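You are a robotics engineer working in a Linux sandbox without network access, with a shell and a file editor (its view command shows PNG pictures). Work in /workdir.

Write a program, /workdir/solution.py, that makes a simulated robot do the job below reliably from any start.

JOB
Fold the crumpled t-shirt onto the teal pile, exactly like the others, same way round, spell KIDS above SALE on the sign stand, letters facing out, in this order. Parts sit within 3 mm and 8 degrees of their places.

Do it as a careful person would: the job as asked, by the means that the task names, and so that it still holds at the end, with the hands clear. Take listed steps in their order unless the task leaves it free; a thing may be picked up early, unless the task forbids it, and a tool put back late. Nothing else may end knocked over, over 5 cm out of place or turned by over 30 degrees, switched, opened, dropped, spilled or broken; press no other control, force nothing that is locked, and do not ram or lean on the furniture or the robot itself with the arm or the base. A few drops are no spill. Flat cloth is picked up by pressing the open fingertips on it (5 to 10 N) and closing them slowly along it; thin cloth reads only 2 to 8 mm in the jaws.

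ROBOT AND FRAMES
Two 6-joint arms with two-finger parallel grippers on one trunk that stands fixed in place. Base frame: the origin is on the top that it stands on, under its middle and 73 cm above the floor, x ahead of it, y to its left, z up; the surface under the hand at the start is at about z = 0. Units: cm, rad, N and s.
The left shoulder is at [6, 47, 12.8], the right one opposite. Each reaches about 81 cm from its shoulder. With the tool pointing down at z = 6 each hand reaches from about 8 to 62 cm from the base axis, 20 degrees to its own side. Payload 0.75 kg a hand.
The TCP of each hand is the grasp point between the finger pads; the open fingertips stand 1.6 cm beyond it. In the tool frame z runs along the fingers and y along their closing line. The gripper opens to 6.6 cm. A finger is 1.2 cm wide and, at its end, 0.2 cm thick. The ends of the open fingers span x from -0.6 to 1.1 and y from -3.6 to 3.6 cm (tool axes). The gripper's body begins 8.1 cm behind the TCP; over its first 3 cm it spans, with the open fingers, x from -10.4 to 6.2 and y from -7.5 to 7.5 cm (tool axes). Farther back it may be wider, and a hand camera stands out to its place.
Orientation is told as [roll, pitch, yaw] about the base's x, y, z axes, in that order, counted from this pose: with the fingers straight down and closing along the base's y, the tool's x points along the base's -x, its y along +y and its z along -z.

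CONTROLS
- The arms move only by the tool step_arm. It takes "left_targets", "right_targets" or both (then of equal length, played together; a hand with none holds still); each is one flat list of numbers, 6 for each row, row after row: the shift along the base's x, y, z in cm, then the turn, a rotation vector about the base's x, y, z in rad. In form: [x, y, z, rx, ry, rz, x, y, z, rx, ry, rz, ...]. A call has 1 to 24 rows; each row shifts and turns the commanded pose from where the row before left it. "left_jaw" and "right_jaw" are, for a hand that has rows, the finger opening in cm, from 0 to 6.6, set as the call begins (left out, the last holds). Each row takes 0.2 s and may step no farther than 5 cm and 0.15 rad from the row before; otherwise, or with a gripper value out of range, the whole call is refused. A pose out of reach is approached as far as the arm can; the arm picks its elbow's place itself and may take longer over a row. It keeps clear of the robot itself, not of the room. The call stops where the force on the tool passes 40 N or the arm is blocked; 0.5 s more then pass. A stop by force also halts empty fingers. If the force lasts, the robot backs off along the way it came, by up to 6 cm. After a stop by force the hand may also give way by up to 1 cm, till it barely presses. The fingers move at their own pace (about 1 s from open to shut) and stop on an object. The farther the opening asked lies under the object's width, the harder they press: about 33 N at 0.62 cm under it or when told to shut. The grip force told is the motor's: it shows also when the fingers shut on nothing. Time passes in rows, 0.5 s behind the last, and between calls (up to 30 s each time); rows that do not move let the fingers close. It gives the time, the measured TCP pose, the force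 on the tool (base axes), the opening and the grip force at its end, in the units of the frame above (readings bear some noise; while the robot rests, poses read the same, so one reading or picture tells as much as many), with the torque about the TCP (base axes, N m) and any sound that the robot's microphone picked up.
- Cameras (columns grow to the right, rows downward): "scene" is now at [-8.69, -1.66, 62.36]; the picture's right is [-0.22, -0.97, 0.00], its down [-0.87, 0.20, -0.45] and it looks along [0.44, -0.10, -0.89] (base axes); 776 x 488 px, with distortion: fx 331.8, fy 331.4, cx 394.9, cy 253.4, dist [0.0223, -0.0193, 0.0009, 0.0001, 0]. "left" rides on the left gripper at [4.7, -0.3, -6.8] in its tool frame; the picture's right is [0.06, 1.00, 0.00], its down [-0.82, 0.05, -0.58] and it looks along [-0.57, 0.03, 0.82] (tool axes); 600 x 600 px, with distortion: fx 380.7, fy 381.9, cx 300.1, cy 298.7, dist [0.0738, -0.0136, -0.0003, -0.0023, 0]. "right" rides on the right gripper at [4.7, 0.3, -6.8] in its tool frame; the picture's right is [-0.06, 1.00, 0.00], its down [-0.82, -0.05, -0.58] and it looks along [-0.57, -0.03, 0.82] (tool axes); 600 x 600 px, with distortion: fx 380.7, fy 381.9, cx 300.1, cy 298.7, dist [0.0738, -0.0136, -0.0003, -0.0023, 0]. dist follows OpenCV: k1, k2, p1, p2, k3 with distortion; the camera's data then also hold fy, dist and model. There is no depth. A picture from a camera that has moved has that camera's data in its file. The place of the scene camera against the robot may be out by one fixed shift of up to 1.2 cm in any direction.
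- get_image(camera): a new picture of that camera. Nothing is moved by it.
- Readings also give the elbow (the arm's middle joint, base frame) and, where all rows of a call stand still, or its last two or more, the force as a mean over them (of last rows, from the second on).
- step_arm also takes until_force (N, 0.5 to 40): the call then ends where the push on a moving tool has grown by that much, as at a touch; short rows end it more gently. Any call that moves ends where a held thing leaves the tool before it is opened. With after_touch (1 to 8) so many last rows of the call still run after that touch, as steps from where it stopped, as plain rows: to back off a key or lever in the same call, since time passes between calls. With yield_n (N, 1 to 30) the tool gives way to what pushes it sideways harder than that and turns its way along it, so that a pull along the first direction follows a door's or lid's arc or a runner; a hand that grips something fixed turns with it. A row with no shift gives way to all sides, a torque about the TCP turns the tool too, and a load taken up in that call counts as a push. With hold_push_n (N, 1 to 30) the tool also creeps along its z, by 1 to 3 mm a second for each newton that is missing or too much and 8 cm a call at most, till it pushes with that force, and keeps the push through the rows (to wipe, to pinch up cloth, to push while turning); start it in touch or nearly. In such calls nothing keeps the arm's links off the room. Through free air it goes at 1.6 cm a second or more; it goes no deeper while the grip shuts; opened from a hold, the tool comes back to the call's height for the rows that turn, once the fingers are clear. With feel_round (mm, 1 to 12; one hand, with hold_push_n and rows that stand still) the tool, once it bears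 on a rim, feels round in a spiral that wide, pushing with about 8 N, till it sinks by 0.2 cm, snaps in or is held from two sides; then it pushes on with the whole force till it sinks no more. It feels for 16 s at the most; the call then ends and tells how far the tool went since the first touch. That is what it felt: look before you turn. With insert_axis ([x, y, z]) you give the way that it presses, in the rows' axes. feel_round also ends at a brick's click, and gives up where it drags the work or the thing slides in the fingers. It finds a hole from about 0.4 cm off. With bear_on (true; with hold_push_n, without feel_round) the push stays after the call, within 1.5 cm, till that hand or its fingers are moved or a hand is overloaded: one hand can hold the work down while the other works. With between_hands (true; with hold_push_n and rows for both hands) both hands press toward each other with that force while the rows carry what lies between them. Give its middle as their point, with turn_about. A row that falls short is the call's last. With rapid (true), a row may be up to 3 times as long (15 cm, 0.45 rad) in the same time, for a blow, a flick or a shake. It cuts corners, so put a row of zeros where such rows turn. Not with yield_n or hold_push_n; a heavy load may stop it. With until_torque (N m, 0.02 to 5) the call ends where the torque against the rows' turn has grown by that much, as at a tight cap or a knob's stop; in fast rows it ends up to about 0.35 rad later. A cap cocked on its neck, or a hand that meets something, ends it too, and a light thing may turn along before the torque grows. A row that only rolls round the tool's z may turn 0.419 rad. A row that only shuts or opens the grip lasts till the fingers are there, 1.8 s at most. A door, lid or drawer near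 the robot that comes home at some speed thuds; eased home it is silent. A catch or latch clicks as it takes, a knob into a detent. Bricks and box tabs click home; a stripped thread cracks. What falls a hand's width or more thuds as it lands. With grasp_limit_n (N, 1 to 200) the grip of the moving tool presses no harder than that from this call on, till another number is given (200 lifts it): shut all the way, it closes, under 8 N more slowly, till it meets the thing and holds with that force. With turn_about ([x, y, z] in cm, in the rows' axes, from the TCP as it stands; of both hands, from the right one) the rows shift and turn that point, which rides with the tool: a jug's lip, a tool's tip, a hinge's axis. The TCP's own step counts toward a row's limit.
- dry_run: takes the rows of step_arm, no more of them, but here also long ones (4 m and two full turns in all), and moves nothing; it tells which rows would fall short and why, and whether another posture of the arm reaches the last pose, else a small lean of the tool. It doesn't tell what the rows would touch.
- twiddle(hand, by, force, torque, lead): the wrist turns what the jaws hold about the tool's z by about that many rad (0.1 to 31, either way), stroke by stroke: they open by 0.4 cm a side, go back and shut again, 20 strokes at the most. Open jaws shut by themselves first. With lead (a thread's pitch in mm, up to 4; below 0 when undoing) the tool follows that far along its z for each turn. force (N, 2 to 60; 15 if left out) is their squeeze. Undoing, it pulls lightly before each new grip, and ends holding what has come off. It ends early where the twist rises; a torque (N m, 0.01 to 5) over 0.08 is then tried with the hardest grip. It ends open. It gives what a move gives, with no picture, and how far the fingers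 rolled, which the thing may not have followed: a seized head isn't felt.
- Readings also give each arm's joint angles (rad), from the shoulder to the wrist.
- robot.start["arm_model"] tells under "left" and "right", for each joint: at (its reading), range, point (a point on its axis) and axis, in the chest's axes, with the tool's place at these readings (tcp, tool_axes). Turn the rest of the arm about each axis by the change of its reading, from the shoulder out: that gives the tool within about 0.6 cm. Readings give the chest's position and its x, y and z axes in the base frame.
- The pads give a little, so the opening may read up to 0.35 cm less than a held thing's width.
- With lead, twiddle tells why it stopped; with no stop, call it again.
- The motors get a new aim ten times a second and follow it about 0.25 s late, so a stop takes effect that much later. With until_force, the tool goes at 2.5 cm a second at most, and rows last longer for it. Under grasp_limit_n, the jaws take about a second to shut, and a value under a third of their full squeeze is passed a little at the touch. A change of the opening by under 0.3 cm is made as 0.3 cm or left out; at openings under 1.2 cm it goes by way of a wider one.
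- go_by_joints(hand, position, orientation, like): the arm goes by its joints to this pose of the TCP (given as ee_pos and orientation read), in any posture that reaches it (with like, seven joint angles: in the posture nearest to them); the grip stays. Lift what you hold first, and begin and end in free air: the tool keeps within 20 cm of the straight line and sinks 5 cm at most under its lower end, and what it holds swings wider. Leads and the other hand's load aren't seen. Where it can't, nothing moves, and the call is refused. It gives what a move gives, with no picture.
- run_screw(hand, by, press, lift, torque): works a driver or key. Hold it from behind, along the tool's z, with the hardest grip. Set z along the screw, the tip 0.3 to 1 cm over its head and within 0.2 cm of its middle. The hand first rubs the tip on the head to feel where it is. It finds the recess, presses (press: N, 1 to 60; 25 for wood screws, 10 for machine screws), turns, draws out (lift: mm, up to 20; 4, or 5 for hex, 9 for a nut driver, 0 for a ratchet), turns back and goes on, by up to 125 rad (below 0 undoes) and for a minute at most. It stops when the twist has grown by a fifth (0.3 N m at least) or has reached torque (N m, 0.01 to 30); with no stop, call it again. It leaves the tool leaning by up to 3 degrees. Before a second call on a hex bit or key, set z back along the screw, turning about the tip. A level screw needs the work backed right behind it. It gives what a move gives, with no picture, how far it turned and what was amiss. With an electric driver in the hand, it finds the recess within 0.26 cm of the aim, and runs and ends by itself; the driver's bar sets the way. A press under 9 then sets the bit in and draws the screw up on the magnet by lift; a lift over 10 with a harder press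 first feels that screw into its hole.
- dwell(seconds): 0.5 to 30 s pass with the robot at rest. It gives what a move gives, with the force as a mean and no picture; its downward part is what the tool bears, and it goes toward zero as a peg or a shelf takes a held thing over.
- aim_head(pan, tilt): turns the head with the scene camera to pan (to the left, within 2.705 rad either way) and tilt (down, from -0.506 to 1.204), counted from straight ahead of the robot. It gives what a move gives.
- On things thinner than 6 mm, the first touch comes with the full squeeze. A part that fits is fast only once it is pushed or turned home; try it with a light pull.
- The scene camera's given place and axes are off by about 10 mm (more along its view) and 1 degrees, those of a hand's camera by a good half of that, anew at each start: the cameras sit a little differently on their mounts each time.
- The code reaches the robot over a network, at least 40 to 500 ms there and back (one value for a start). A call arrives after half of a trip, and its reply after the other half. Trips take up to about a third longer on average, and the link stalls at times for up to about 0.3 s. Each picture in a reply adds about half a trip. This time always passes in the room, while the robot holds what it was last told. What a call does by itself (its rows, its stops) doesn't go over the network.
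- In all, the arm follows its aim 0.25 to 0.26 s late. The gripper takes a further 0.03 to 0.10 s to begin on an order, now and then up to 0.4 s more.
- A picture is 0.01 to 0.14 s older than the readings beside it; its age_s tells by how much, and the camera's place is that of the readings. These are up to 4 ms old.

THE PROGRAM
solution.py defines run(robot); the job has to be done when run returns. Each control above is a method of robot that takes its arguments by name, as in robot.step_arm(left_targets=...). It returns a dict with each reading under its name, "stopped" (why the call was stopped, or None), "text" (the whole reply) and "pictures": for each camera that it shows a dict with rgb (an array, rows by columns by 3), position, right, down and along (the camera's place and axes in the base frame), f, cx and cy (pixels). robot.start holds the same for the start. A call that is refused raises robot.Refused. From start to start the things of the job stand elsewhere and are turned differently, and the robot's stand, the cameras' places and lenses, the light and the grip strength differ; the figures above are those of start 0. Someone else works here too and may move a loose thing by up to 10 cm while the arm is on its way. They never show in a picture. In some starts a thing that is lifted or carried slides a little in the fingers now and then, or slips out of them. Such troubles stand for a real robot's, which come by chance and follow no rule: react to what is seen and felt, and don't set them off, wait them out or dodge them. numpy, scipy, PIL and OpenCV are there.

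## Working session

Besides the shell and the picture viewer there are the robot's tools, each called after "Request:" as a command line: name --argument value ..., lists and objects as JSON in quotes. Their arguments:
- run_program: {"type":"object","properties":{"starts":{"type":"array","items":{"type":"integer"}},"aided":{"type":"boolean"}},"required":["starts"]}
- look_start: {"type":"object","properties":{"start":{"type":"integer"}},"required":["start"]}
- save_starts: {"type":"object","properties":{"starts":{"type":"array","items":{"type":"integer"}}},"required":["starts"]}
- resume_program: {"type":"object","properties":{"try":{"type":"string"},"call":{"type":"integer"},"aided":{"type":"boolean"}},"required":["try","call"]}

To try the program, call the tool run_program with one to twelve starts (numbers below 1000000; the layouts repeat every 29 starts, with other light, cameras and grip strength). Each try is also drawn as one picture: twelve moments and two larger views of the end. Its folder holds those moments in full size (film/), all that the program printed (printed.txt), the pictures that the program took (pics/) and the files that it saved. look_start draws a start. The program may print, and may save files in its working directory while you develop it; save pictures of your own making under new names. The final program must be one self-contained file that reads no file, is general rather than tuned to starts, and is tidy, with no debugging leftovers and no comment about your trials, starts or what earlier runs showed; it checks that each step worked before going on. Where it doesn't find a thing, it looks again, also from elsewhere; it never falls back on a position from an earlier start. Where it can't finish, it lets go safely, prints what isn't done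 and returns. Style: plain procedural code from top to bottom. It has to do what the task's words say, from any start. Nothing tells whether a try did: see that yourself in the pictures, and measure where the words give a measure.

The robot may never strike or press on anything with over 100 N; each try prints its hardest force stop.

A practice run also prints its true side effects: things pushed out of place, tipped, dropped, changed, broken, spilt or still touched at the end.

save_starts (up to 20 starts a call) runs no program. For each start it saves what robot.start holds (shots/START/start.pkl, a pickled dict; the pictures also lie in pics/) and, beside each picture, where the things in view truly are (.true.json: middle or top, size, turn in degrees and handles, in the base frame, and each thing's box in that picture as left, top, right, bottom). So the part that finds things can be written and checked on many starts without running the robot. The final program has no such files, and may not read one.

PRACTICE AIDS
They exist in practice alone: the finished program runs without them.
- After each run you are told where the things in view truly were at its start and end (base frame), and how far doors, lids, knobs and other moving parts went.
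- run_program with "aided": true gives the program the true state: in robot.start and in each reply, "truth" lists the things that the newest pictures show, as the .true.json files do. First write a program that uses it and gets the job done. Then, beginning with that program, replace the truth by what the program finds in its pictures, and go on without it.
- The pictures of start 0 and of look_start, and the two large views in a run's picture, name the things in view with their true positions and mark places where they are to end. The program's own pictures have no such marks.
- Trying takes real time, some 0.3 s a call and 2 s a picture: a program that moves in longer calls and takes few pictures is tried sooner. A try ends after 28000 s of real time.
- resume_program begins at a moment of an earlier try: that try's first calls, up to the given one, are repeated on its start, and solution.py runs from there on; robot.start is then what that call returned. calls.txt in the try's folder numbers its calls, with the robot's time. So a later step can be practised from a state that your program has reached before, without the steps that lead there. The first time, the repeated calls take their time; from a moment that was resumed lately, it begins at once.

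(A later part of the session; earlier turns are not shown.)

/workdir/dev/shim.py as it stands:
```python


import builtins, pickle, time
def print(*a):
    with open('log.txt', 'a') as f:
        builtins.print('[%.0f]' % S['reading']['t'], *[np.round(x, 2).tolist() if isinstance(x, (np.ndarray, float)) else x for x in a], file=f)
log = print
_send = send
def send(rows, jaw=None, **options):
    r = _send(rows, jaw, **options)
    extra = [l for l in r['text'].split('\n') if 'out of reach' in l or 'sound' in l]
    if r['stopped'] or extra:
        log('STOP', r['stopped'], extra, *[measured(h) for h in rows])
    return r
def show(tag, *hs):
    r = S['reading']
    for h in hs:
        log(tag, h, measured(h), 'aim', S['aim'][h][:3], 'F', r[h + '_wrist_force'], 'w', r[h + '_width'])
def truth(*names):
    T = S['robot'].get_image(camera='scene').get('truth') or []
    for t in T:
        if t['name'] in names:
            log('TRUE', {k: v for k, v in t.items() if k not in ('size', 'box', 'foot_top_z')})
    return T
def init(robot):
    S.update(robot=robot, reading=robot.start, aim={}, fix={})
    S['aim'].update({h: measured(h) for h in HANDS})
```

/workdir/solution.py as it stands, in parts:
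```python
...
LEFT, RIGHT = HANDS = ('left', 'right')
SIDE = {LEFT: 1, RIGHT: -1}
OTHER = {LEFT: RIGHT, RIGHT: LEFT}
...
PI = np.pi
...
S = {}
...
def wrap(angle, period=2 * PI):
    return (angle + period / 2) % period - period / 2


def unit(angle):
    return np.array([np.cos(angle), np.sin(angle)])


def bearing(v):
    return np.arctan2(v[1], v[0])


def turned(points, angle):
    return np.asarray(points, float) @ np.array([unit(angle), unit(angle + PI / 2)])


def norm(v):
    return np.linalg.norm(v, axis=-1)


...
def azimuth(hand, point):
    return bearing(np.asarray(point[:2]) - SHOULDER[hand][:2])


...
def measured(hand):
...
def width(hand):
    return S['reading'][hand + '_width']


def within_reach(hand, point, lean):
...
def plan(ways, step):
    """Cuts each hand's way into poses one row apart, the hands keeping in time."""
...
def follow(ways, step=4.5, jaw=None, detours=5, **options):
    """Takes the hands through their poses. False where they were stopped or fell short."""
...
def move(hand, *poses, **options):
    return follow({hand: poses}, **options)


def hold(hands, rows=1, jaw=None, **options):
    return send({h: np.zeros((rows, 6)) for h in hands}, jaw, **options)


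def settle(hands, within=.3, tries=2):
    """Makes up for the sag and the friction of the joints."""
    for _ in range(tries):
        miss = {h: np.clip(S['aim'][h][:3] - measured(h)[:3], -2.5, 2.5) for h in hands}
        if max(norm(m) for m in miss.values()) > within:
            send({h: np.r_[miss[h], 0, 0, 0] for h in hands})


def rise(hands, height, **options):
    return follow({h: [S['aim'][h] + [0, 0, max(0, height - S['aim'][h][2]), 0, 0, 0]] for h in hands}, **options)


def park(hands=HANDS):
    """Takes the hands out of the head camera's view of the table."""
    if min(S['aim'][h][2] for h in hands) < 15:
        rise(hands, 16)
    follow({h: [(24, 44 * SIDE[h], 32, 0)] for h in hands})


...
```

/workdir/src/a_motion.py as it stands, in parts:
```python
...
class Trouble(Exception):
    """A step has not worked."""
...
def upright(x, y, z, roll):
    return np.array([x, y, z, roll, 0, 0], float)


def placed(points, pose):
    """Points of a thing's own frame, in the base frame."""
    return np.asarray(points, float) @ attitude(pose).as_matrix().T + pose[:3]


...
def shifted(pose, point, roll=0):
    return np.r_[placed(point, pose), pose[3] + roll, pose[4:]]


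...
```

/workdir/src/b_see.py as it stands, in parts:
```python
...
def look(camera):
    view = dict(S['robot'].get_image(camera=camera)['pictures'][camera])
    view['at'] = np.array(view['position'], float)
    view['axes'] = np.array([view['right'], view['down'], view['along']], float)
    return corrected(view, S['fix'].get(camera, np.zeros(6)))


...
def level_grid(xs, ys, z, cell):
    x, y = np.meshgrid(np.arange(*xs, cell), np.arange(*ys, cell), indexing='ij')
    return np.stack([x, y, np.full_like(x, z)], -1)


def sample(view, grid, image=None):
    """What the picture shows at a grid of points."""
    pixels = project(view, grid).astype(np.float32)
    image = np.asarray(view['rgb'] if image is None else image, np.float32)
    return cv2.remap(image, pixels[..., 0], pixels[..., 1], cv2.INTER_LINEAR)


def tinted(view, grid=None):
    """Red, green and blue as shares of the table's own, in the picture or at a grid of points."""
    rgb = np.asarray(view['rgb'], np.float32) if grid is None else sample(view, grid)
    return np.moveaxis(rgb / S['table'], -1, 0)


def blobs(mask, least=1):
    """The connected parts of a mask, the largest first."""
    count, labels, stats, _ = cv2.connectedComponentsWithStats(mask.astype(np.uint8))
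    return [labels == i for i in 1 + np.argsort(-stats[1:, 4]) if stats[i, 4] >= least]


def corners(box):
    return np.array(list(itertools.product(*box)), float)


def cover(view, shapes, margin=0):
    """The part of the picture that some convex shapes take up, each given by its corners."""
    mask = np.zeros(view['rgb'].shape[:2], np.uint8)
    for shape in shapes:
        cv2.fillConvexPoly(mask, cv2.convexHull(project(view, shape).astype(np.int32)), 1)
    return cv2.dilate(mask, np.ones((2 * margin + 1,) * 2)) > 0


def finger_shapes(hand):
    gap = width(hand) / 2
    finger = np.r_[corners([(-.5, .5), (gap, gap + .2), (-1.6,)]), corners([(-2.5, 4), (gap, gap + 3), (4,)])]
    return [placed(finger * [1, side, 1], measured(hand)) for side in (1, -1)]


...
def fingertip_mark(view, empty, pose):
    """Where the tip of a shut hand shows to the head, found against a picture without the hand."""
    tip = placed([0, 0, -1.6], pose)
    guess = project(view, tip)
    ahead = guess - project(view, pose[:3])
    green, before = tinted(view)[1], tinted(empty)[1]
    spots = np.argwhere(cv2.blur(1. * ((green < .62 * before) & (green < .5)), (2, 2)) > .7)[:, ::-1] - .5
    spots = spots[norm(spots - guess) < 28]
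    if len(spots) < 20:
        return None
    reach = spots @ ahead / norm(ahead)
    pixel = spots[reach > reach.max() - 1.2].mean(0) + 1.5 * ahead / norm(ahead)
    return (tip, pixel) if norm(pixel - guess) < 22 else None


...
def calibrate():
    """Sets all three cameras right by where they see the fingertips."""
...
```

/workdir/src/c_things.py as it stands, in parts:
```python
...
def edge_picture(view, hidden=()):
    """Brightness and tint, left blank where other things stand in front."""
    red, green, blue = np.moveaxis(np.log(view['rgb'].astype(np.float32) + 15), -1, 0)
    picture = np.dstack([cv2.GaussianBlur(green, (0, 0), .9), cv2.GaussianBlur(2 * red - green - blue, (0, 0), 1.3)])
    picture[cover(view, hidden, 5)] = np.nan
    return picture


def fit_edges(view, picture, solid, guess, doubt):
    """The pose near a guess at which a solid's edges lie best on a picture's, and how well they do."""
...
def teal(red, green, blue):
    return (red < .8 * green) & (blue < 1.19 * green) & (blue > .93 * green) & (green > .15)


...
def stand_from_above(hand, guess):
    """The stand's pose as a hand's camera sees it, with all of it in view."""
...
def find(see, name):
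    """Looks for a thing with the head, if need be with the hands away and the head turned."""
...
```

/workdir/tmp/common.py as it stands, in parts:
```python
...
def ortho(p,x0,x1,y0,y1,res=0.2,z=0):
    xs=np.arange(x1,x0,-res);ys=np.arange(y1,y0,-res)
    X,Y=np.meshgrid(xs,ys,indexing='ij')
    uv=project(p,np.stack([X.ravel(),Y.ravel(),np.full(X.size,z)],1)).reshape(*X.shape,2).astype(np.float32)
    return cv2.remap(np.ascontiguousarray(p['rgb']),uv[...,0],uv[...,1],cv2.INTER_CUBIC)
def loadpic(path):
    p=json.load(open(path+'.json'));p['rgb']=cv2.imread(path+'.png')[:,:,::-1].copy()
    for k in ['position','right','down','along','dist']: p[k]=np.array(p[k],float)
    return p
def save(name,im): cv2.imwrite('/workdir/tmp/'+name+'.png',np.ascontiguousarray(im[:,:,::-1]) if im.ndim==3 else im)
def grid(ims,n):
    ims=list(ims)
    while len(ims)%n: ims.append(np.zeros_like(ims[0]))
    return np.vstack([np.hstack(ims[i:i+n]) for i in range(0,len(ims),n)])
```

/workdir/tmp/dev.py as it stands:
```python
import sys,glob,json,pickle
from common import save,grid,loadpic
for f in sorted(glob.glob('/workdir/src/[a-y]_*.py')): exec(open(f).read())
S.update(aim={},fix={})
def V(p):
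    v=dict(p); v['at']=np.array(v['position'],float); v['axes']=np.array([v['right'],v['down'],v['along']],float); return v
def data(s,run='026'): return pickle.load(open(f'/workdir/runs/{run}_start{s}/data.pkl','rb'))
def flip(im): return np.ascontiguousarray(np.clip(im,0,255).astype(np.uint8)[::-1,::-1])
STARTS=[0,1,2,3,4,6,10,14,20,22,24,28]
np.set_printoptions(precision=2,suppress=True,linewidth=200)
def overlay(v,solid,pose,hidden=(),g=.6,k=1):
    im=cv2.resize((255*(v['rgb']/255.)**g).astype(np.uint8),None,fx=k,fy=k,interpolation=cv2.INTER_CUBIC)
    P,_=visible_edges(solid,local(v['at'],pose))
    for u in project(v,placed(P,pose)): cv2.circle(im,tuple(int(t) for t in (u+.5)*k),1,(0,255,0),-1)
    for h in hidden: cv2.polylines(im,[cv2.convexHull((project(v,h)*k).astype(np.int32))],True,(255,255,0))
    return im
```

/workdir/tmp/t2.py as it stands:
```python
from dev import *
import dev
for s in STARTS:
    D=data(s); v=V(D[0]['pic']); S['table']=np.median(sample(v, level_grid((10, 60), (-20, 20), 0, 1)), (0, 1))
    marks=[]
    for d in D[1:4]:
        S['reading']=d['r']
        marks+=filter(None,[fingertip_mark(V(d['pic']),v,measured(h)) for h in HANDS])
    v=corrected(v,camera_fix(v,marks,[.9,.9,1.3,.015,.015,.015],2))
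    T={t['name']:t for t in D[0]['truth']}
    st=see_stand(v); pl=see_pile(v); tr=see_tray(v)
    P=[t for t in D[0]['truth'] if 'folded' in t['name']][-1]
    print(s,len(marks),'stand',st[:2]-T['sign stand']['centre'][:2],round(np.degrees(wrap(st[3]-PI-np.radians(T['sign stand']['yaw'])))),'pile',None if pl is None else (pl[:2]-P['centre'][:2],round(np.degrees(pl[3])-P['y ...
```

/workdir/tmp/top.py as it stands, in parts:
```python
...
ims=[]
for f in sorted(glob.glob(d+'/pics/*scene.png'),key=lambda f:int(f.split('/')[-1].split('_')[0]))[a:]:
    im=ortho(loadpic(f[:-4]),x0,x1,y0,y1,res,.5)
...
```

```bash
cd /workdir && cat > src/d_stand.py <<'E'


# ---------------------------------------------------------------- moving the stand

STAND_GRIP = np.array([0, -2.8, 4.3])
STAND_ASIDE = upright(9.7, 25, 0, PI / 2)


def grip_stand(stand, goal):
    """Takes the stand by its upper tier. Gives the hand's roll against the stand."""
    turns = [(half, *(wrap(p[3] + half - azimuth(LEFT, p)) for p in (stand, goal))) for half in (0, PI)]
    half, twist, _ = min(turns, key=lambda turn: max(abs(turn[1]), abs(turn[2])))
    roll = azimuth(LEFT, stand) + twist
    above = shifted(upright(*stand[:3], roll), [-2.5, 0, 18])
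    rise([LEFT], 18)
    move(LEFT, above, jaw=5.6)
    stand, match = stand_from_above(LEFT, stand)
    for height in (5, 0):
        if match < .55:
            raise Trouble('the hand does not see the stand')
        grip = shifted(stand, STAND_GRIP + [0, 0, height])
        grip[3] = roll + wrap(stand[3] + half - roll)
        move(LEFT, grip, step=3)
        settle([LEFT])
        if height:
            view = look(LEFT)
            stand, match = fit_edges(view, edge_picture(view, finger_shapes(LEFT)), STAND, stand, np.array([.7, .7, .4, .03, .02, .02]))
    hold([LEFT], 1, 0)
    print('grip', stand, match, width(LEFT))
    if abs(width(LEFT) - 3.5) > .4:
        raise Trouble('the stand is not in the grip')
    return half


def carry_stand(goal, by, lift):
    """Sets the stand down at a goal, turning it at a place where there is room."""
    for _ in range(4):
        try:
            stand = find(see_stand, 'the stand')
            if norm((stand - goal)[:2]) < 2.5 and abs(wrap(stand[3] - goal[3])) < .2:
                return stand
            half = grip_stand(stand, goal)
            start = S['aim'][LEFT]
            end = np.r_[placed(STAND_GRIP, goal)[:2], start[2:]]
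            end[3] = azimuth(LEFT, end) + wrap(goal[3] + half - azimuth(LEFT, end))
            up = np.array([0, 0, lift, 0, 0, 0])
            if move(LEFT, start + up, np.r_[by, start[2:]] + up, np.r_[by, end[2:]] + up, end + up, step=2.5):
                settle([LEFT])
                move(LEFT, end - [0, 0, .2, 0, 0, 0], step=1.5)
            elif width(LEFT) > 2:
                move(LEFT, np.r_[S['aim'][LEFT][:2], start[2], S['aim'][LEFT][3:]], step=1.5)
        except Trouble as trouble:
            print(trouble)
        hold([LEFT], 1, 5.6)
        rise([LEFT], 14, step=3)
        park([LEFT])
    raise Trouble('the stand cannot be moved')
E
cat > src/e_spread.py <<'E'


# ---------------------------------------------------------------- spreading the shirt

MAT = level_grid((2, 66), (-36, 38), .3, .25)
BODY = 31.3


def shirt_cells():
    """The points of the table that the shirt covers, as the head sees it."""
    view = look('scene')
    pile = cover(view, [placed(corners(PILE[0]) * 1.15, S['pile'])])
    mask = cv2.medianBlur(np.uint8(teal(*tinted(view, MAT)) & (sample(view, MAT, pile) < .5)), 3)
    parts = blobs(cv2.morphologyEx(mask, cv2.MORPH_CLOSE, np.ones((5, 5))), 800)
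    if not parts:
        raise Trouble('the shirt is not in sight')
    return MAT[binary_fill_holes(parts[0]), :2]


def tip_toward(cells, way, size=3.):
    """The middle of the bit of cloth that stands out farthest along a bearing."""
    tip = cells[(cells @ unit(way)).argmax()]
    return cells[norm(cells - tip) < size].mean(0)


def let_go(hands, jaw=5.5):
    hold(hands, 1, jaw)
    rise(hands, 12)


def nip(spots, jaw=5.5, slides=None, above=10):
    """Presses the open fingertips on the cloth and closes them along it. True if all hands have hold."""
    hands = list(spots)
    follow({h: [(*spots[h][:2], above, *spots[h][2:])] for h in hands}, jaw=jaw)
    follow({h: [(*spots[h][:2], 3.4, *spots[h][2:])] for h in hands}, step=2.5)
    settle(hands, tries=1)
    hold(hands, 4, hold_push_n=4)
    slides = {h: np.r_[slides[h] if slides else (0, 0), 0, 0, 0, 0] for h in hands}
    send({h: np.outer([.4, .3, .3, 0, 0], slides[h]) for h in hands}, 0, hold_push_n=4)
    S['aim'].update({h: measured(h) - [0, 0, .5, 0, 0, 0] for h in hands})
    show('nip', *hands)
    return all(width(h) > .12 for h in hands)


def carry(ways, **options):
    """Moves hands that hold cloth."""
    follow(ways, **options)
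    if S['reading']['stopped'] or min(width(h) for h in ways) < .07:
        raise Trouble('the cloth has slipped')


def abreast(points, apart, rolls=(0, 0)):
    """Ways for both hands, side by side along the lane, through points given by x and z."""
    return {h: [(x, S['lane'] + SIDE[h] * apart / 2, z, roll) for x, z in points] for h, roll in zip(HANDS, rolls)}


def take_tip(hand, choose, above=10):
    """Nips the place that is chosen from the shirt's outline."""
    for attempt in range(4):
        spot = choose(shirt_cells(), 3. + attempt)
        print('tip', hand, spot)
        if nip({hand: (*spot, azimuth(hand, spot) + (0, .6, -.6, 0)[attempt])}, above=above):
            return
        let_go([hand])
        park([hand])
    raise Trouble('the cloth cannot be picked up')


def trail(hand):
    """Hangs the shirt from one hand and draws it out, so that its lowest tip ends farthest away."""
    lane, side = S['lane'], SIDE[hand]
    start = S['aim'][hand]
    carry({hand: [(*start[:2], 14), (39, lane + 2 * side, 56, -.9 * side)]})
    carry({hand: [(24, lane + 4 * side, 27, -1.1 * side), (15, lane + 11 * side, 13, -1.2 * side)]})
    grip = S['aim'][hand][:2]
    take_tip(OTHER[hand], lambda cells, size: tip_toward(cells, bearing(cells[norm(cells - grip).argmax()] - grip), size))


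def lay_toward(apart):
    """Hangs the shirt between the hands and draws it onto the table, toward the robot."""
    follow({h: [S['aim'][h] + [0, 0, 8 * (S['aim'][h][2] < 8), 0, 0, 0]] for h in HANDS})
    carry(abreast([(38, 30), (55, 42)], apart))
    carry(abreast([(50, 32), (20, 3.5)], apart), step=4)
    show('laid', *HANDS)


def hem_corners(cells):
    """The two far corners, if the shirt ends there in its hem."""
    ends = {h: cells[(cells @ unit(SIDE[h] * PI / 4)).argmax()] for h in HANDS}
    across = ends[LEFT] - ends[RIGHT]
    own = turned(cells - (ends[LEFT] + ends[RIGHT]) / 2, PI / 2 - bearing(across))
    body = own[own[:, 0] > -14]
    inside = (body[:, 0] < 1) & (abs(body[:, 1]) < BODY / 2 + 1)
    print('hem', norm(across), inside.mean(), len(body) / 16 / 14 / BODY, ends[LEFT], ends[RIGHT])
    return ends if abs(norm(across) - BODY + 1.5) < 4.5 and inside.mean() > .94 and len(body) / 16 > .8 * 14 * BODY else None


def bare_hem():
    """From any heap: gets the shirt by two tips that leave its hem lying open, and lets go."""
    take_tip(LEFT, lambda cells, size: tip_toward(cells, 2.4, size + 1), above=14)
    trail(LEFT)
    let_go([LEFT])
    park([LEFT])
    trail(RIGHT)
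    apart = min(44, norm((S['aim'][LEFT] - S['aim'][RIGHT])[:3]) + 3)
    for _ in range(4):
        lay_toward(apart)
        cells = shirt_cells()
        if hem_corners(cells):
            break
        tip = tip_toward(cells, 0)
        hand = LEFT if tip[1] > S['lane'] else RIGHT
        let_go([hand])
        park([hand])
        take_tip(hand, lambda cells, size: tip_toward(cells, .6 * SIDE[hand], size))
        apart = min(44, norm((S['aim'][LEFT] - S['aim'][RIGHT])[:3]) + 1)
    let_go(HANDS)
    park()
E
cat > dev/r1.py <<'E'

def run(robot):
    init(robot)
    calibrate()
    print('fix', S['fix']['scene'] * [1,1,1,57,57,57], S['fix']['left'][:3], S['fix']['right'][:3])
    S['pile'] = find(see_pile, 'the pile')
    S['lane'] = np.clip(find(see_tray, 'the tray')[:, 1].max() + 20, -5, 0)
    print('pile', S['pile'], 'lane', S['lane'])
    carry_stand(STAND_ASIDE, (20, 23), 5.5)
    try:
        bare_hem()
    except Trouble as t:
        print(t)
    hem_corners(shirt_cells())
    pickle.dump({k: v for k, v in S.items() if k not in ('robot', 'reading')}, open('S.pkl', 'wb'))
E
cat > build.sh <<'E'
#!/bin/sh
# usage: build.sh [dev script]
cd /workdir
if [ -n "$1" ]; then cat src/[a-y]_*.py dev/shim.py dev/$1.py > solution.py; else cat src/*.py | grep -v '#dbg' > solution.py; fi
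python -m py_compile solution.py
E
chmod +x build.sh
sed -i 's/(green < .62 \* before) \& (green < .5)/(green < .66 * before) \& (green < .6)/' src/b_see.py
./build.sh r1 && cd tmp && python t2.py | cut -c1-40 && cat > t.py <<'E'
from dev import *
import dev,time
# kinematic dry check of the planned ways
S['aim']={LEFT:upright(22,8,2,-1),RIGHT:upright(45,-2,2,.8)}; S['lane']=-2
def chk(name,ways):
    t=time.time(); T=plan(ways,4.5)
    for h in T:
        bad=[i for i,p in enumerate(T[h]) if not within_reach(h,p[:3],p[None,4:])[0]]
        print(name,h,len(T[h]),'bad',bad,'end',T[h][-1],'maxlean %.2f'%norm(T[h][:,4:]).max(),'%.1fs'%(time.time()-t)); S['aim'][h]=T[h][-1]
chk('up',{LEFT:[(22,8,14),(39,0,56,-.9)]})
chk('drag',{LEFT:[(24,2,27,-1.1),(15,9,13,-1.2)]})
chk('both',abreast([(38,30),(55,42)],44))
chk('lay',abreast([(50,32),(20,3.5)],44))
E
python t.py
```

```text
0 6 stand [1.63 0.73] -1 pile (array([1.
1 6 stand [1.07 0.63] 0 pile (array([0.8
2 6 stand [1.28 0.39] -1 pile (array([0.
3 6 stand [2.02 0.03] 0 pile (array([1.6
4 6 stand [0.64 0.35] -1 pile (array([0.
6 6 stand [1.19 0.45] 1 pile (array([0.4
10 6 stand [ 0.71 -0.46] 1 pile (array([
14 6 stand [0.57 0.2 ] -3 pile (array([0
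20 6 stand [1.11 0.29] -2 pile (array([1
22 6 stand [-0.28  0.05] -2 pile (array(
24 3 stand [-0.2   0.48] 1 pile (array([
28 6 stand [1.67 0.62] -1 pile (array([1
up left 16 bad [] end [39.    0.   56.   -0.9   0.86 -1.21] maxlean 1.49 0.0s
drag left 17 bad [] end [15.    9.   13.   -1.2  -0.08 -0.02] maxlean 1.49 0.0s
both left 17 bad [] end [55.   20.   42.    0.    0.76 -0.42] maxlean 0.87 0.0s
both right 17 bad [0] end [ 55.   -24.    42.     0.     0.74   0.33] maxlean 0.81 0.0s
lay left 15 bad [3] end [20.  20.   3.5  0.   0.   0. ] maxlean 0.87 0.0s
lay right 15 bad [2, 3] end [ 20.  -24.    3.5   0.    0.    0. ] maxlean 0.81 0.0s
```

```bash
cd /workdir && python - <<'E'
s=open('src/b_see.py').read()
s=s.replace("(green < .66 * before) & (green < .6)","(green < .62 * before) & (green < .5)")
s=s.replace("""    reach = spots @ ahead / norm(ahead)
    pixel = spots[reach > reach.max() - 1.2].mean(0) + 1.5 * ahead / norm(ahead)
""","""    ahead = ahead / norm(ahead)
    reach = spots @ ahead
    pixel = spots[reach > reach.max() - 5].mean(0)
    pixel = pixel + (reach.max() + .5 - pixel @ ahead) * ahead
""")
open('src/b_see.py','w').write(s)
E
cd tmp; python t2.py | sed 's/array//g'; cd ..; ./build.sh r1
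```

```text
0 6 stand [1.28 0.47] -1 pile (([0.98, 1.2 ]), -2) tray [-0.5   0.25] 11.0
1 6 stand [0.82 0.58] 0 pile (([0.58, 1.12]), -2) tray [-0.5   0.75] 11.5
2 6 stand [0.7  0.11] 0 pile (([0.37, 0.53]), -2) tray [0.25 0.25] 11.0
3 6 stand [ 1.52 -0.1 ] -1 pile (([1.16, 0.31]), 1) tray [0.25 0.25] 11.0
4 6 stand [0.43 0.38] 0 pile (([-0.06,  1.  ]), -1) tray [0.  1.5] 11.0
6 6 stand [0.9  0.28] 1 pile (([0.29, 0.55]), 1) tray [ 0.5  -0.25] 10.5
10 6 stand [ 0.38 -0.55] 1 pile (([ 0.01, -0.17]), -4) tray [ 0.  -0.5] 10.5
14 6 stand [-0.05 -0.24] -3 pile (([-0.29, -0.7 ]), -3) tray [ 0.5 -0.5] 10.5
20 6 stand [0.86 0.34] -2 pile (([0.82, 0.71]), -3) tray [-0.5   0.25] 11.0
22 6 stand [-0.53 -0.08] -2 pile (([-0.68, -0.33]), -1) tray [-0.15 -0.3 ] 10.700001
24 4 stand [-0.12  0.3 ] 2 pile (([-0.69,  0.15]), 2) tray [-0.44  0.14] 11.265373
28 6 stand [1.43 0.52] -1 pile (([1.16, 1.59]), -2) tray [ 1.  -0.5] 10.5
```

Request:
run_program --starts '[0,3,7,20]'

```text
start 0: the program ran to its end; ended at 137 s after 88 calls; force stops 1, the hardest at 40 N; side effects: sale tee is still touched; picture: runs/027_start0/film.png
truly, at the start (base frame, cm): teal t-shirt middle [30.2, 1.9, 3.0], its own corners (two of the hem, then the upper outer ends) [[31.0, -5.2, 0.2], [30.4, 0.3, 0.1], [40.4, 5.5, 0.1], [22.7, -4.1, 0.1]], the middle of its top edge [32.9, 10.6, 0.4], 20% lying open; sign stand middle [34.4, 29.4, 2.7], turned 163.0 degrees; letter block middle [39.9, -30.4, 2.0], turned -87.0 degrees; letter block middle [33.1, -35.6, 2.0], turned -87.0 degrees; letter block middle [39.9, -40.8, 2.0], turned -99.0 degrees; letter block middle [33.1, -25.2, 2.0], turned -83.0 degrees; letter block middle [27.0, -39.8, 1.5], turned -26.0 degrees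; letter block middle [39.3, -36.9, 2.0], turned -88.0 degrees; letter block middle [33.1, -30.4, 2.0], turned -99.0 degrees; letter block middle [39.9, -25.2, 2.0], turned -99.0 degrees; letter tray middle [36.5, -33.0, 0.6], turned -90.0 degrees; orange shorts middle [56.7, -37.9, 3.6], its own corners (two of the hem, then the upper outer ends) [[61.5, -41.9, 0.5], [59.5, -30.9, 0.5], [61.8, -29.2, 3.0], [65.8, -42.2, 0.9]], the middle of its top edge [57.5, -29.4, 4.9], 19% lying open; sorting tub middle [56.5, -37.0, 3.0], turned -90.0 degrees
truly, at the end (base frame, cm): teal t-shirt middle [17.0, 6.2, 5.9], its own corners (two of the hem, then the upper outer ends) [[27.1, -6.8, 0.2], [19.8, 0.0, 0.2], [22.9, 9.5, 0.1], [11.8, 10.3, 3.6]], the middle of its top edge [16.0, 12.7, 0.2], 21% lying open; sign stand middle [10.2, 25.7, 2.7], turned -92.0 degrees; letter block middle [39.9, -30.4, 2.0], turned -87.0 degrees; letter block middle [33.1, -35.6, 2.0], turned -87.0 degrees; letter block middle [39.9, -40.8, 2.0], turned -99.0 degrees; letter block middle [33.1, -25.2, 2.0], turned -83.0 degrees; letter block middle [27.0, -39.8, 1.5], turned -26.0 degrees; letter block middle [39.3, -36.9, 2.0], turned -88.0 degrees; letter block middle [33.1, -30.4, 2.0], turned -99.0 degrees; letter block middle [39.9, -25.2, 2.0], turned -99.0 degrees; letter tray middle [36.5, -33.0, 0.6], turned -90.0 degrees; orange shorts middle [56.7, -37.9, 3.6], its own corners (two of the hem, then the upper outer ends) [[61.5, -41.9, 0.5], [59.5, -30.9, 0.5], [61.8, -29.2, 3.0], [65.8, -42.2, 0.9]], the middle of its top edge [57.5, -29.4, 4.9], 19% lying open

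start 3: the program ran to its end; ended at 141 s after 97 calls; force stops 2, the hardest at 40 N; side effects: none; picture: runs/027_start3/film.png
truly, at the start (base frame, cm): teal t-shirt middle [32.8, -4.9, 3.0], its own corners (two of the hem, then the upper outer ends) [[32.0, 2.2, 0.2], [32.6, -3.3, 0.1], [22.6, -8.5, 0.1], [40.3, 1.1, 0.1]], the middle of its top edge [30.1, -13.6, 0.4], 20% lying open; sign stand middle [36.2, 25.8, 2.7], turned -87.0 degrees; letter block middle [39.9, -35.4, 2.0], turned -87.0 degrees; letter block middle [33.1, -40.6, 2.0], turned -87.0 degrees; letter block middle [39.9, -45.8, 2.0], turned -99.0 degrees; letter block middle [33.1, -30.2, 2.0], turned -83.0 degrees; letter block middle [27.8, -43.1, 1.5], turned -61.0 degrees; letter block middle [39.9, -40.6, 2.0], turned -83.0 degrees; letter block middle [33.1, -35.4, 2.0], turned -99.0 degrees; letter block middle [39.9, -30.2, 2.0], turned -99.0 degrees; folded teal t-shirt middle [31.9, 46.6, 3.1], turned -88.0 degrees; folded teal t-shirt middle [32.3, 46.3, 1.0], turned -89.0 degrees; letter tray middle [36.5, -38.0, 0.6], turned -90.0 degrees; sorting tub middle [56.5, 42.0, 3.0], turned -90.0 degrees; orange shorts middle [56.7, -42.9, 3.6], its own corners (two of the hem, then the upper outer ends) [[61.5, -46.9, 0.5], [59.5, -35.9, 0.5], [61.8, -34.2, 3.0], [65.8, -47.2, 0.9]], the middle of its top edge [57.5, -34.4, 4.9], 19% lying open; sorting tub middle [56.5, -42.0, 3.0], turned -90.0 degrees
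truly, at the end (base frame, cm): teal t-shirt middle [31.0, -4.1, 0.8], its own corners (two of the hem, then the upper outer ends) [[46.1, 14.0, 0.2], [51.1, -16.6, 1.3], [16.5, -19.2, 1.0], [28.1, 15.9, 0.5]], the middle of its top edge [34.2, -8.9, 0.7], 63% lying open; sign stand middle [11.1, 27.0, 2.7], turned -89.0 degrees; letter block middle [39.9, -35.4, 2.0], turned -87.0 degrees; letter block middle [33.1, -40.6, 2.0], turned -87.0 degrees; letter block middle [39.9, -45.8, 2.0], turned -99.0 degrees; letter block middle [33.1, -30.2, 2.0], turned -83.0 degrees; letter block middle [27.8, -43.1, 1.5], turned -61.0 degrees; letter block middle [39.9, -40.6, 2.0], turned -83.0 degrees; letter block middle [33.1, -35.4, 2.0], turned -99.0 degrees; letter block middle [39.9, -30.2, 2.0], turned -99.0 degrees; folded teal t-shirt middle [31.9, 46.6, 3.1], turned -88.0 degrees; folded teal t-shirt middle [32.3, 46.3, 1.0], turned -89.0 degrees; letter tray middle [36.5, -38.0, 0.6], turned -90.0 degrees; orange shorts middle [56.7, -42.9, 3.6], its own corners (two of the hem, then the upper outer ends) [[61.5, -46.9, 0.5], [59.5, -35.9, 0.5], [61.8, -34.2, 3.0], [65.8, -47.2, 0.9]], the middle of its top edge [57.5, -34.4, 4.9], 19% lying open; sorting tub middle [56.5, 42.0, 3.0], turned -90.0 degrees; sorting tub middle [56.5, -42.0, 3.0], turned -90.0 degrees

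start 7: the program ran to its end; ended at 200 s after 120 calls; force stops 0; side effects: none; picture: runs/027_start7/film.png
truly, at the start (base frame, cm): teal t-shirt middle [30.2, -8.1, 3.0], its own corners (two of the hem, then the upper outer ends) [[31.0, -15.2, 0.2], [30.4, -9.7, 0.1], [40.4, -4.5, 0.1], [22.7, -14.1, 0.1]], the middle of its top edge [32.9, 0.6, 0.4], 20% lying open; sign stand middle [31.8, 18.2, 2.7], turned -34.0 degrees; letter block middle [37.7, -41.7, 2.0], turned 80.0 degrees; letter block middle [33.1, -45.6, 2.0], turned -87.0 degrees; letter block middle [39.9, -50.8, 2.0], turned -99.0 degrees; letter block middle [33.1, -35.2, 2.0], turned -83.0 degrees; letter block middle [25.7, -50.7, 1.5], turned -174.0 degrees; letter block middle [39.9, -45.6, 2.0], turned -83.0 degrees; letter block middle [33.1, -40.4, 2.0], turned -99.0 degrees; letter block middle [39.9, -35.2, 2.0], turned -99.0 degrees; folded teal t-shirt middle [32.3, 42.5, 3.1], turned -89.0 degrees; folded teal t-shirt middle [32.5, 42.1, 1.0], turned -90.0 degrees; sorting tub middle [60.3, 36.1, 3.0], turned -95.0 degrees; letter tray middle [36.5, -43.0, 0.6], turned -90.0 degrees; orange shorts middle [56.7, -47.9, 3.6], its own corners (two of the hem, then the upper outer ends) [[61.5, -51.9, 0.5], [59.5, -40.9, 0.5], [61.8, -39.2, 3.0], [65.8, -52.2, 0.9]], the middle of its top edge [57.5, -39.4, 4.9], 19% lying open
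truly, at the end (base frame, cm): teal t-shirt middle [24.6, -3.3, 1.3], its own corners (two of the hem, then the upper outer ends) [[19.7, -28.6, 0.7], [39.8, -7.0, 1.5], [21.6, 15.3, 3.7], [38.5, -9.5, 0.1]], the middle of its top edge [19.7, 1.2, 3.4], 37% lying open; sign stand middle [9.6, 25.1, 2.7], turned -93.0 degrees; letter block middle [37.7, -41.7, 2.0], turned 80.0 degrees; letter block middle [33.1, -45.6, 2.0], turned -87.0 degrees; letter block middle [39.9, -50.8, 2.0], turned -99.0 degrees; letter block middle [33.1, -35.2, 2.0], turned -83.0 degrees; letter block middle [25.7, -50.7, 1.5], turned -174.0 degrees; letter block middle [39.9, -45.6, 2.0], turned -83.0 degrees; letter block middle [33.1, -40.4, 2.0], turned -99.0 degrees; letter block middle [39.9, -35.2, 2.0], turned -99.0 degrees; folded teal t-shirt middle [32.3, 42.5, 3.1], turned -89.0 degrees; folded teal t-shirt middle [32.5, 42.1, 1.0], turned -90.0 degrees; letter tray middle [36.5, -43.0, 0.6], turned -90.0 degrees; orange shorts middle [56.7, -47.9, 3.6], its own corners (two of the hem, then the upper outer ends) [[61.5, -51.9, 0.5], [59.5, -40.9, 0.5], [61.8, -39.2, 3.0], [65.8, -52.2, 0.9]], the middle of its top edge [57.5, -39.4, 4.9], 19% lying open; sorting tub middle [56.5, -47.0, 3.0], turned -90.0 degrees

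start 20: the program ran to its end; ended at 63 s after 44 calls; force stops 1, the hardest at 40 N; side effects: sale tee is still touched; picture: runs/027_start20/film.png
truly, at the start (base frame, cm): teal t-shirt middle [27.8, -4.9, 3.0], its own corners (two of the hem, then the upper outer ends) [[27.0, 2.2, 0.2], [27.6, -3.3, 0.1], [17.6, -8.5, 0.1], [35.3, 1.1, 0.1]], the middle of its top edge [25.1, -13.6, 0.4], 20% lying open; sign stand middle [32.5, 26.5, 2.7], turned -90.0 degrees; letter block middle [34.9, -35.4, 2.0], turned -87.0 degrees; letter block middle [28.1, -40.6, 2.0], turned -87.0 degrees; letter block middle [34.9, -45.8, 2.0], turned -99.0 degrees; letter block middle [28.1, -30.2, 2.0], turned -83.0 degrees; letter block middle [20.2, -36.5, 1.5], turned 123.0 degrees; letter block middle [34.9, -40.6, 2.0], turned -83.0 degrees; letter block middle [28.1, -35.4, 2.0], turned -99.0 degrees; letter block middle [34.9, -30.2, 2.0], turned -99.0 degrees; letter tray middle [31.5, -38.0, 0.6], turned -90.0 degrees; orange shorts middle [51.7, -42.9, 3.6], its own corners (two of the hem, then the upper outer ends) [[56.5, -46.9, 0.5], [54.5, -35.9, 0.5], [56.8, -34.2, 3.0], [60.8, -47.2, 0.9]], the middle of its top edge [52.5, -34.4, 4.9], 19% lying open; sorting tub middle [51.5, -42.0, 3.0], turned -90.0 degrees
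truly, at the end (base frame, cm): teal t-shirt middle [38.9, -6.9, 32.3], its own corners (two of the hem, then the upper outer ends) [[35.0, -3.0, 36.3], [32.1, -8.5, 43.7], [36.4, -17.1, 19.6], [33.7, -1.9, 15.8]], the middle of its top edge [44.8, -8.5, 16.8], 13% lying open; sign stand middle [9.9, 25.4, 2.7], turned -93.0 degrees; letter block middle [34.9, -35.4, 2.0], turned -87.0 degrees; letter block middle [28.1, -40.6, 2.0], turned -87.0 degrees; letter block middle [34.9, -45.8, 2.0], turned -99.0 degrees; letter block middle [28.1, -30.2, 2.0], turned -83.0 degrees; letter block middle [20.2, -36.5, 1.5], turned 123.0 degrees; letter block middle [34.9, -40.6, 2.0], turned -83.0 degrees; letter block middle [28.1, -35.4, 2.0], turned -99.0 degrees; letter block middle [34.9, -30.2, 2.0], turned -99.0 degrees; letter tray middle [31.5, -38.0, 0.6], turned -90.0 degrees; orange shorts middle [51.7, -42.9, 3.6], its own corners (two of the hem, then the upper outer ends) [[56.5, -46.9, 0.5], [54.5, -35.9, 0.5], [56.8, -34.2, 3.0], [60.8, -47.2, 0.9]], the middle of its top edge [52.5, -34.4, 4.9], 19% lying open; sorting tub middle [51.5, -42.0, 3.0], turned -90.0 degrees
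```

```bash
cd /workdir; for s in 0 3 7 20; do echo "== $s"; cut -c1-210 runs/027_start$s/log.txt | grep -v "^\[.*\] tip" ; done
```

```text
== 0
[19] fix [0.57, 0.07, 0.45, 0.29, 0.73, 0.97] [-0.17, 0.62, 0.13] [1.1, 0.16, -0.44]
[19] pile [34.31, 51.4, 0.0, 0.06, 0.0, 0.0] lane -2.0
[36] grip [33.45, 28.92, -0.09, -0.27, -0.02, -0.03] 0.82 3.56
[67] nip left [25.03, 3.66, 2.43, -1.15, -0.01, -0.01] aim [25.03, 3.66, 1.93] F [0.5, -0.5, 5.4] w 0.82
[84] nip right [27.2, -3.12, 1.65, 1.12, -0.01, 0.01] aim [27.2, -3.12, 1.15] F [0.6, 0.5, 3.0] w 0.0
[88] STOP stopped in row 3 (right hand): the force on the tool passed its limit at 40 N (the readings are from after the stop); the commanded pose is now the measured one [] [26.55, -8.97, 9.88, 0.96, -0.11, -0
[98] nip right [27.59, -3.63, 1.56, 1.71, -0.01, 0.03] aim [27.59, -3.63, 1.06] F [1.1, 0.5, 7.1] w 0.0
[114] nip right [25.09, -3.9, 1.56, 0.56, -0.0, -0.01] aim [25.09, -3.9, 1.06] F [0.4, 0.1, 3.6] w 0.0
[130] nip right [25.14, -4.65, 1.54, 1.14, -0.01, 0.0] aim [25.14, -4.65, 1.04] F [0.5, 0.3, 4.4] w 0.0
[136] the cloth cannot be picked up
[136] hem 23.88 0.88 0.56 [20.5, 15.0] [27.75, -7.75]
== 3
[17] fix [0.37, 1.86, -0.79, -0.93, 0.87, 0.2] [-0.14, 0.37, -0.28] [-0.38, 0.27, -0.23]
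[17] pile [32.49, 45.72, 0.0, 0.05, 0.0, 0.0] lane -5.0
[31] grip [35.95, 23.52, 0.34, 1.6, 0.01, -0.12] 0.86 3.58
[53] STOP stopped in row 2 (left hand): the force on the tool passed its limit at 40 N (the readings are from after the stop); the commanded pose is now the measured one [] [11.37, 24.57, 7.43, -1.59, -0.06, -0
[54] grip [8.85, 24.41, 0.51, 1.56, -0.05, -0.1] 0.9 0.0
[54] the stand is not in the grip
[70] STOP stopped in row 2 (left hand): the force on the tool passed its limit at 40 N (the readings are from after the stop); the commanded pose is now the measured one [] [11.23, 24.14, 7.42, -1.6, -0.07, -0.
[71] grip [8.72, 24.26, 0.43, 1.56, -0.05, -0.11] 0.91 0.0
[71] the stand is not in the grip
[89] nip left [25.78, -5.32, 2.54, -1.21, 0.01, 0.0] aim [25.78, -5.32, 2.04] F [1.3, -3.0, 4.9] w 0.76
[105] nip right [31.28, -5.99, 2.1, 1.01, -0.01, 0.02] aim [31.28, -5.99, 1.6] F [-0.3, -1.0, 7.0] w 0.36
[126] nip left [33.74, -0.64, 2.2, -1.05, -0.0, -0.0] aim [33.74, -0.64, 1.7] F [1.7, -3.3, 6.6] w 0.25
[135] laid left [20.12, 10.19, 4.35, -0.0, 0.01, 0.0] aim [20.0, 9.87, 3.5] F [1.0, 0.0, 1.4] w 0.22
[135] laid right [20.3, -19.81, 4.07, -0.0, 0.0, -0.01] aim [20.0, -19.87, 3.5] F [0.3, 1.1, 2.3] w 0.36
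[135] hem 30.76 1.0 0.94 [48.25, 13.5] [52.25, -17.0]
[141] hem 31.08 1.0 1.04 [47.75, 13.75] [52.25, -17.0]
== 7
[18] fix [-0.41, -0.19, -0.76, -0.41, 0.56, -0.12] [-0.13, 0.32, -0.14] [-0.3, 0.21, -0.05]
[18] pile [33.39, 42.88, 0.0, -0.02, 0.0, 0.0] lane -5.0
[28] grip [31.97, 18.01, -0.02, 2.6, -0.02, -0.0] 0.82 3.56
[56] nip left [24.95, -5.68, 2.43, -1.22, 0.0, -0.01] aim [24.95, -5.68, 1.93] F [-0.2, 3.1, 5.6] w 0.7
[72] nip right [26.52, -7.01, 2.0, 1.09, -0.01, 0.0] aim [26.52, -7.01, 1.5] F [-1.8, -3.7, 5.7] w 0.21
[96] nip left [41.47, -10.31, 1.91, -1.02, 0.23, -0.36] aim [41.47, -10.31, 1.41] F [-4.4, 8.7, 5.2] w 0.0
[116] nip left [37.76, -4.67, 1.81, -0.42, 0.07, -0.12] aim [37.76, -4.67, 1.31] F [0.3, -1.2, 6.4] w 0.39
[124] laid left [20.2, 10.56, 4.32, -0.0, 0.01, 0.01] aim [20.0, 10.49, 3.5] F [0.8, -1.0, 1.7] w 0.36
[124] laid right [20.16, -20.33, 4.28, 0.01, 0.01, -0.0] aim [20.0, -20.49, 3.5] F [-0.6, -0.2, 2.1] w 0.18
[124] hem 32.27 0.89 0.57 [37.25, 11.25] [24.75, -18.5]
[139] nip left [38.94, 13.84, 2.19, -0.79, 0.0, 0.0] aim [38.94, 13.84, 1.69] F [0.4, -1.6, 6.8] w 0.31
[147] laid left [20.08, 15.11, 4.01, -0.0, 0.01, 0.0] aim [20.0, 15.13, 3.5] F [0.0, -1.2, 1.3] w 0.31
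[147] laid right [20.12, -24.96, 4.25, 0.0, 0.02, -0.0] aim [20.0, -25.13, 3.5] F [0.6, 0.4, 1.6] w 0.18
[147] hem 23.41 0.96 0.92 [39.0, 9.5] [44.5, -13.25]
[162] nip right [44.01, -11.57, 1.92, 0.75, 0.01, 0.0] aim [44.01, -11.57, 1.42] F [-2.5, -1.2, 7.4] w 0.21
[170] laid left [19.96, 13.54, 4.07, -0.0, 0.01, 0.01] aim [20.0, 13.48, 3.5] F [0.7, -1.6, 2.6] w 0.29
[170] laid right [20.1, -23.55, 4.41, 0.0, 0.01, -0.0] aim [20.0, -23.48, 3.5] F [0.7, 0.4, 2.6] w 0.21
[170] hem 30.81 0.94 1.09 [45.25, 12.25] [52.25, -17.75]
[185] nip right [51.24, -16.37, 1.77, 0.59, -0.0, 0.0] aim [51.24, -16.37, 1.27] F [0.8, 0.9, 7.4] w 0.26
[193] laid left [19.93, 17.02, 3.97, -0.0, 0.0, 0.0] aim [20.0, 17.0, 3.5] F [0.3, -0.5, 1.2] w 0.29
[193] laid right [20.17, -27.03, 4.45, 0.01, 0.01, 0.0] aim [20.0, -27.0, 3.5] F [-0.2, -0.2, 2.3] w 0.23
[193] hem 32.45 0.95 0.85 [22.5, 16.5] [40.5, -10.5]
[200] hem 32.12 0.95 0.88 [23.5, 16.75] [40.5, -10.5]
== 20
[19] fix [1.44, 0.51, 0.28, 0.41, 0.2, 0.14] [-0.26, -0.37, -0.33] [-0.37, -0.21, 0.31]
[19] pile [29.76, 46.85, 0.0, -0.04, 0.0, 0.0] lane -5.0
[31] grip [32.55, 25.83, -0.04, 1.63, 0.0, -0.01] 0.82 3.55
[59] nip left [20.02, -4.85, 1.89, -1.31, -0.02, -0.01] aim [20.02, -4.85, 1.39] F [-0.4, 4.0, 6.3] w 0.53
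[63] STOP stopped in row 16 (left hand): the force on the tool passed its limit at 40 N (the readings are from after the stop); the commanded pose is now the measured one [] [36.89, -4.7, 50.86, -0.97, 0.73, -1
[63] the cloth has slipped
[63] hem 30.0 1.0 0.77 [65.75, 2.25] [65.75, -27.75]
```

```bash
cd /workdir/tmp; cat > tops.py <<'E'
# usage: tops.py RUN starts(comma|all) first_index [res] [ncols]: top-down views of all scene pictures, a row per start
import sys,glob
from common import *
run=sys.argv[1]; a=sys.argv[3]; res=float(sys.argv[4]) if len(sys.argv)>4 else .35
ds=sorted(glob.glob(f'/workdir/runs/{run}_start*'),key=lambda d:int(d.split('start')[-1])) if sys.argv[2]=='all' else [f'/workdir/runs/{run}_start{s}' for s in sys.argv[2].split(',')]
x0,x1,y0,y1=[float(v) for v in sys.argv[5].split(',')] if len(sys.argv)>5 else (4,66,-34,28)
n=int(1600//((y1-y0)/res+1)); rows=[]
for d in ds:
    fs=sorted(glob.glob(d+'/pics/*scene.png'),key=lambda f:int(f.split('/')[-1].split('_')[0]))
    fs=eval('fs['+a+']') if ':' in a else [f for f in fs if int(f.split('/')[-1].split('_')[0]) in eval('['+a+']')]
    for f in fs:
        im=ortho(loadpic(f[:-4]),x0,x1,y0,y1,res,.5)
        cv2.putText(im,d.split('start')[-1]+':'+str(int(f.split('/')[-1].split('_')[0])),(2,12),0,.45,(255,255,0)); rows.append(im)
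    while len(fs)>2 and len(rows)%n: rows.append(rows[0]*0)
save('m',grid(rows,min(n,len(rows))))
E
python tops.py 027 all 9:
```

```text
(no output)
```

View /workdir/tmp/m.png

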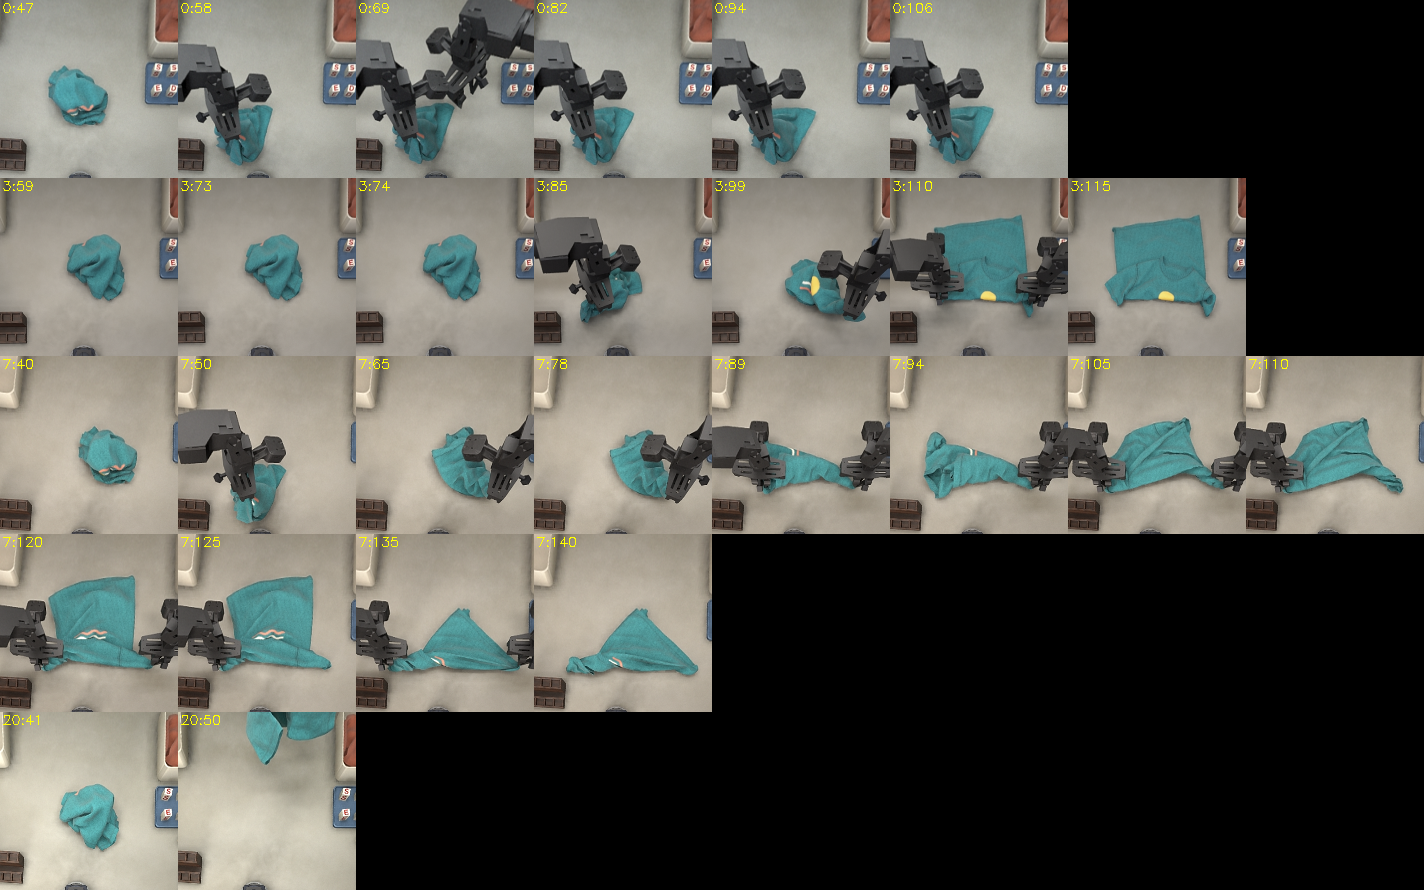

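```bash
cd /workdir/tmp; ls ../runs/027_start3/pics | grep left.png | tr '\n' ' '; grep -n "" ../runs/027_start3/calls.txt | sed -n 38,50p | cut -c1-330; python - <<'E'
from dev import *
fs=sorted(glob.glob('/workdir/runs/027_start3/pics/*left.png'))
save('m',grid([cv2.resize(flip(loadpic(f[:-4])['rgb']),(350,350)) for f in fs[2:6]],4))
E
```

```text
000_left.png 013_left.png 023_left.png 028_left.png 046_left.png 050_left.png 062_left.png 065_left.png 38:38 43.6 s get_image
39:39 44.8 s step_arm
40:40 47.8 s step_arm
41:41 47.9 s get_image
42:42 50.7 s step_arm
43:43 51.5 s step_arm
44:44 51.7 s get_image
45:45 53.0 s step_arm
46:46 54.5 s step_arm
47:47 56.1 s step_arm
48:48 57.3 s step_arm
49:49 58.1 s step_arm
50:50 61.2 s step_arm
```

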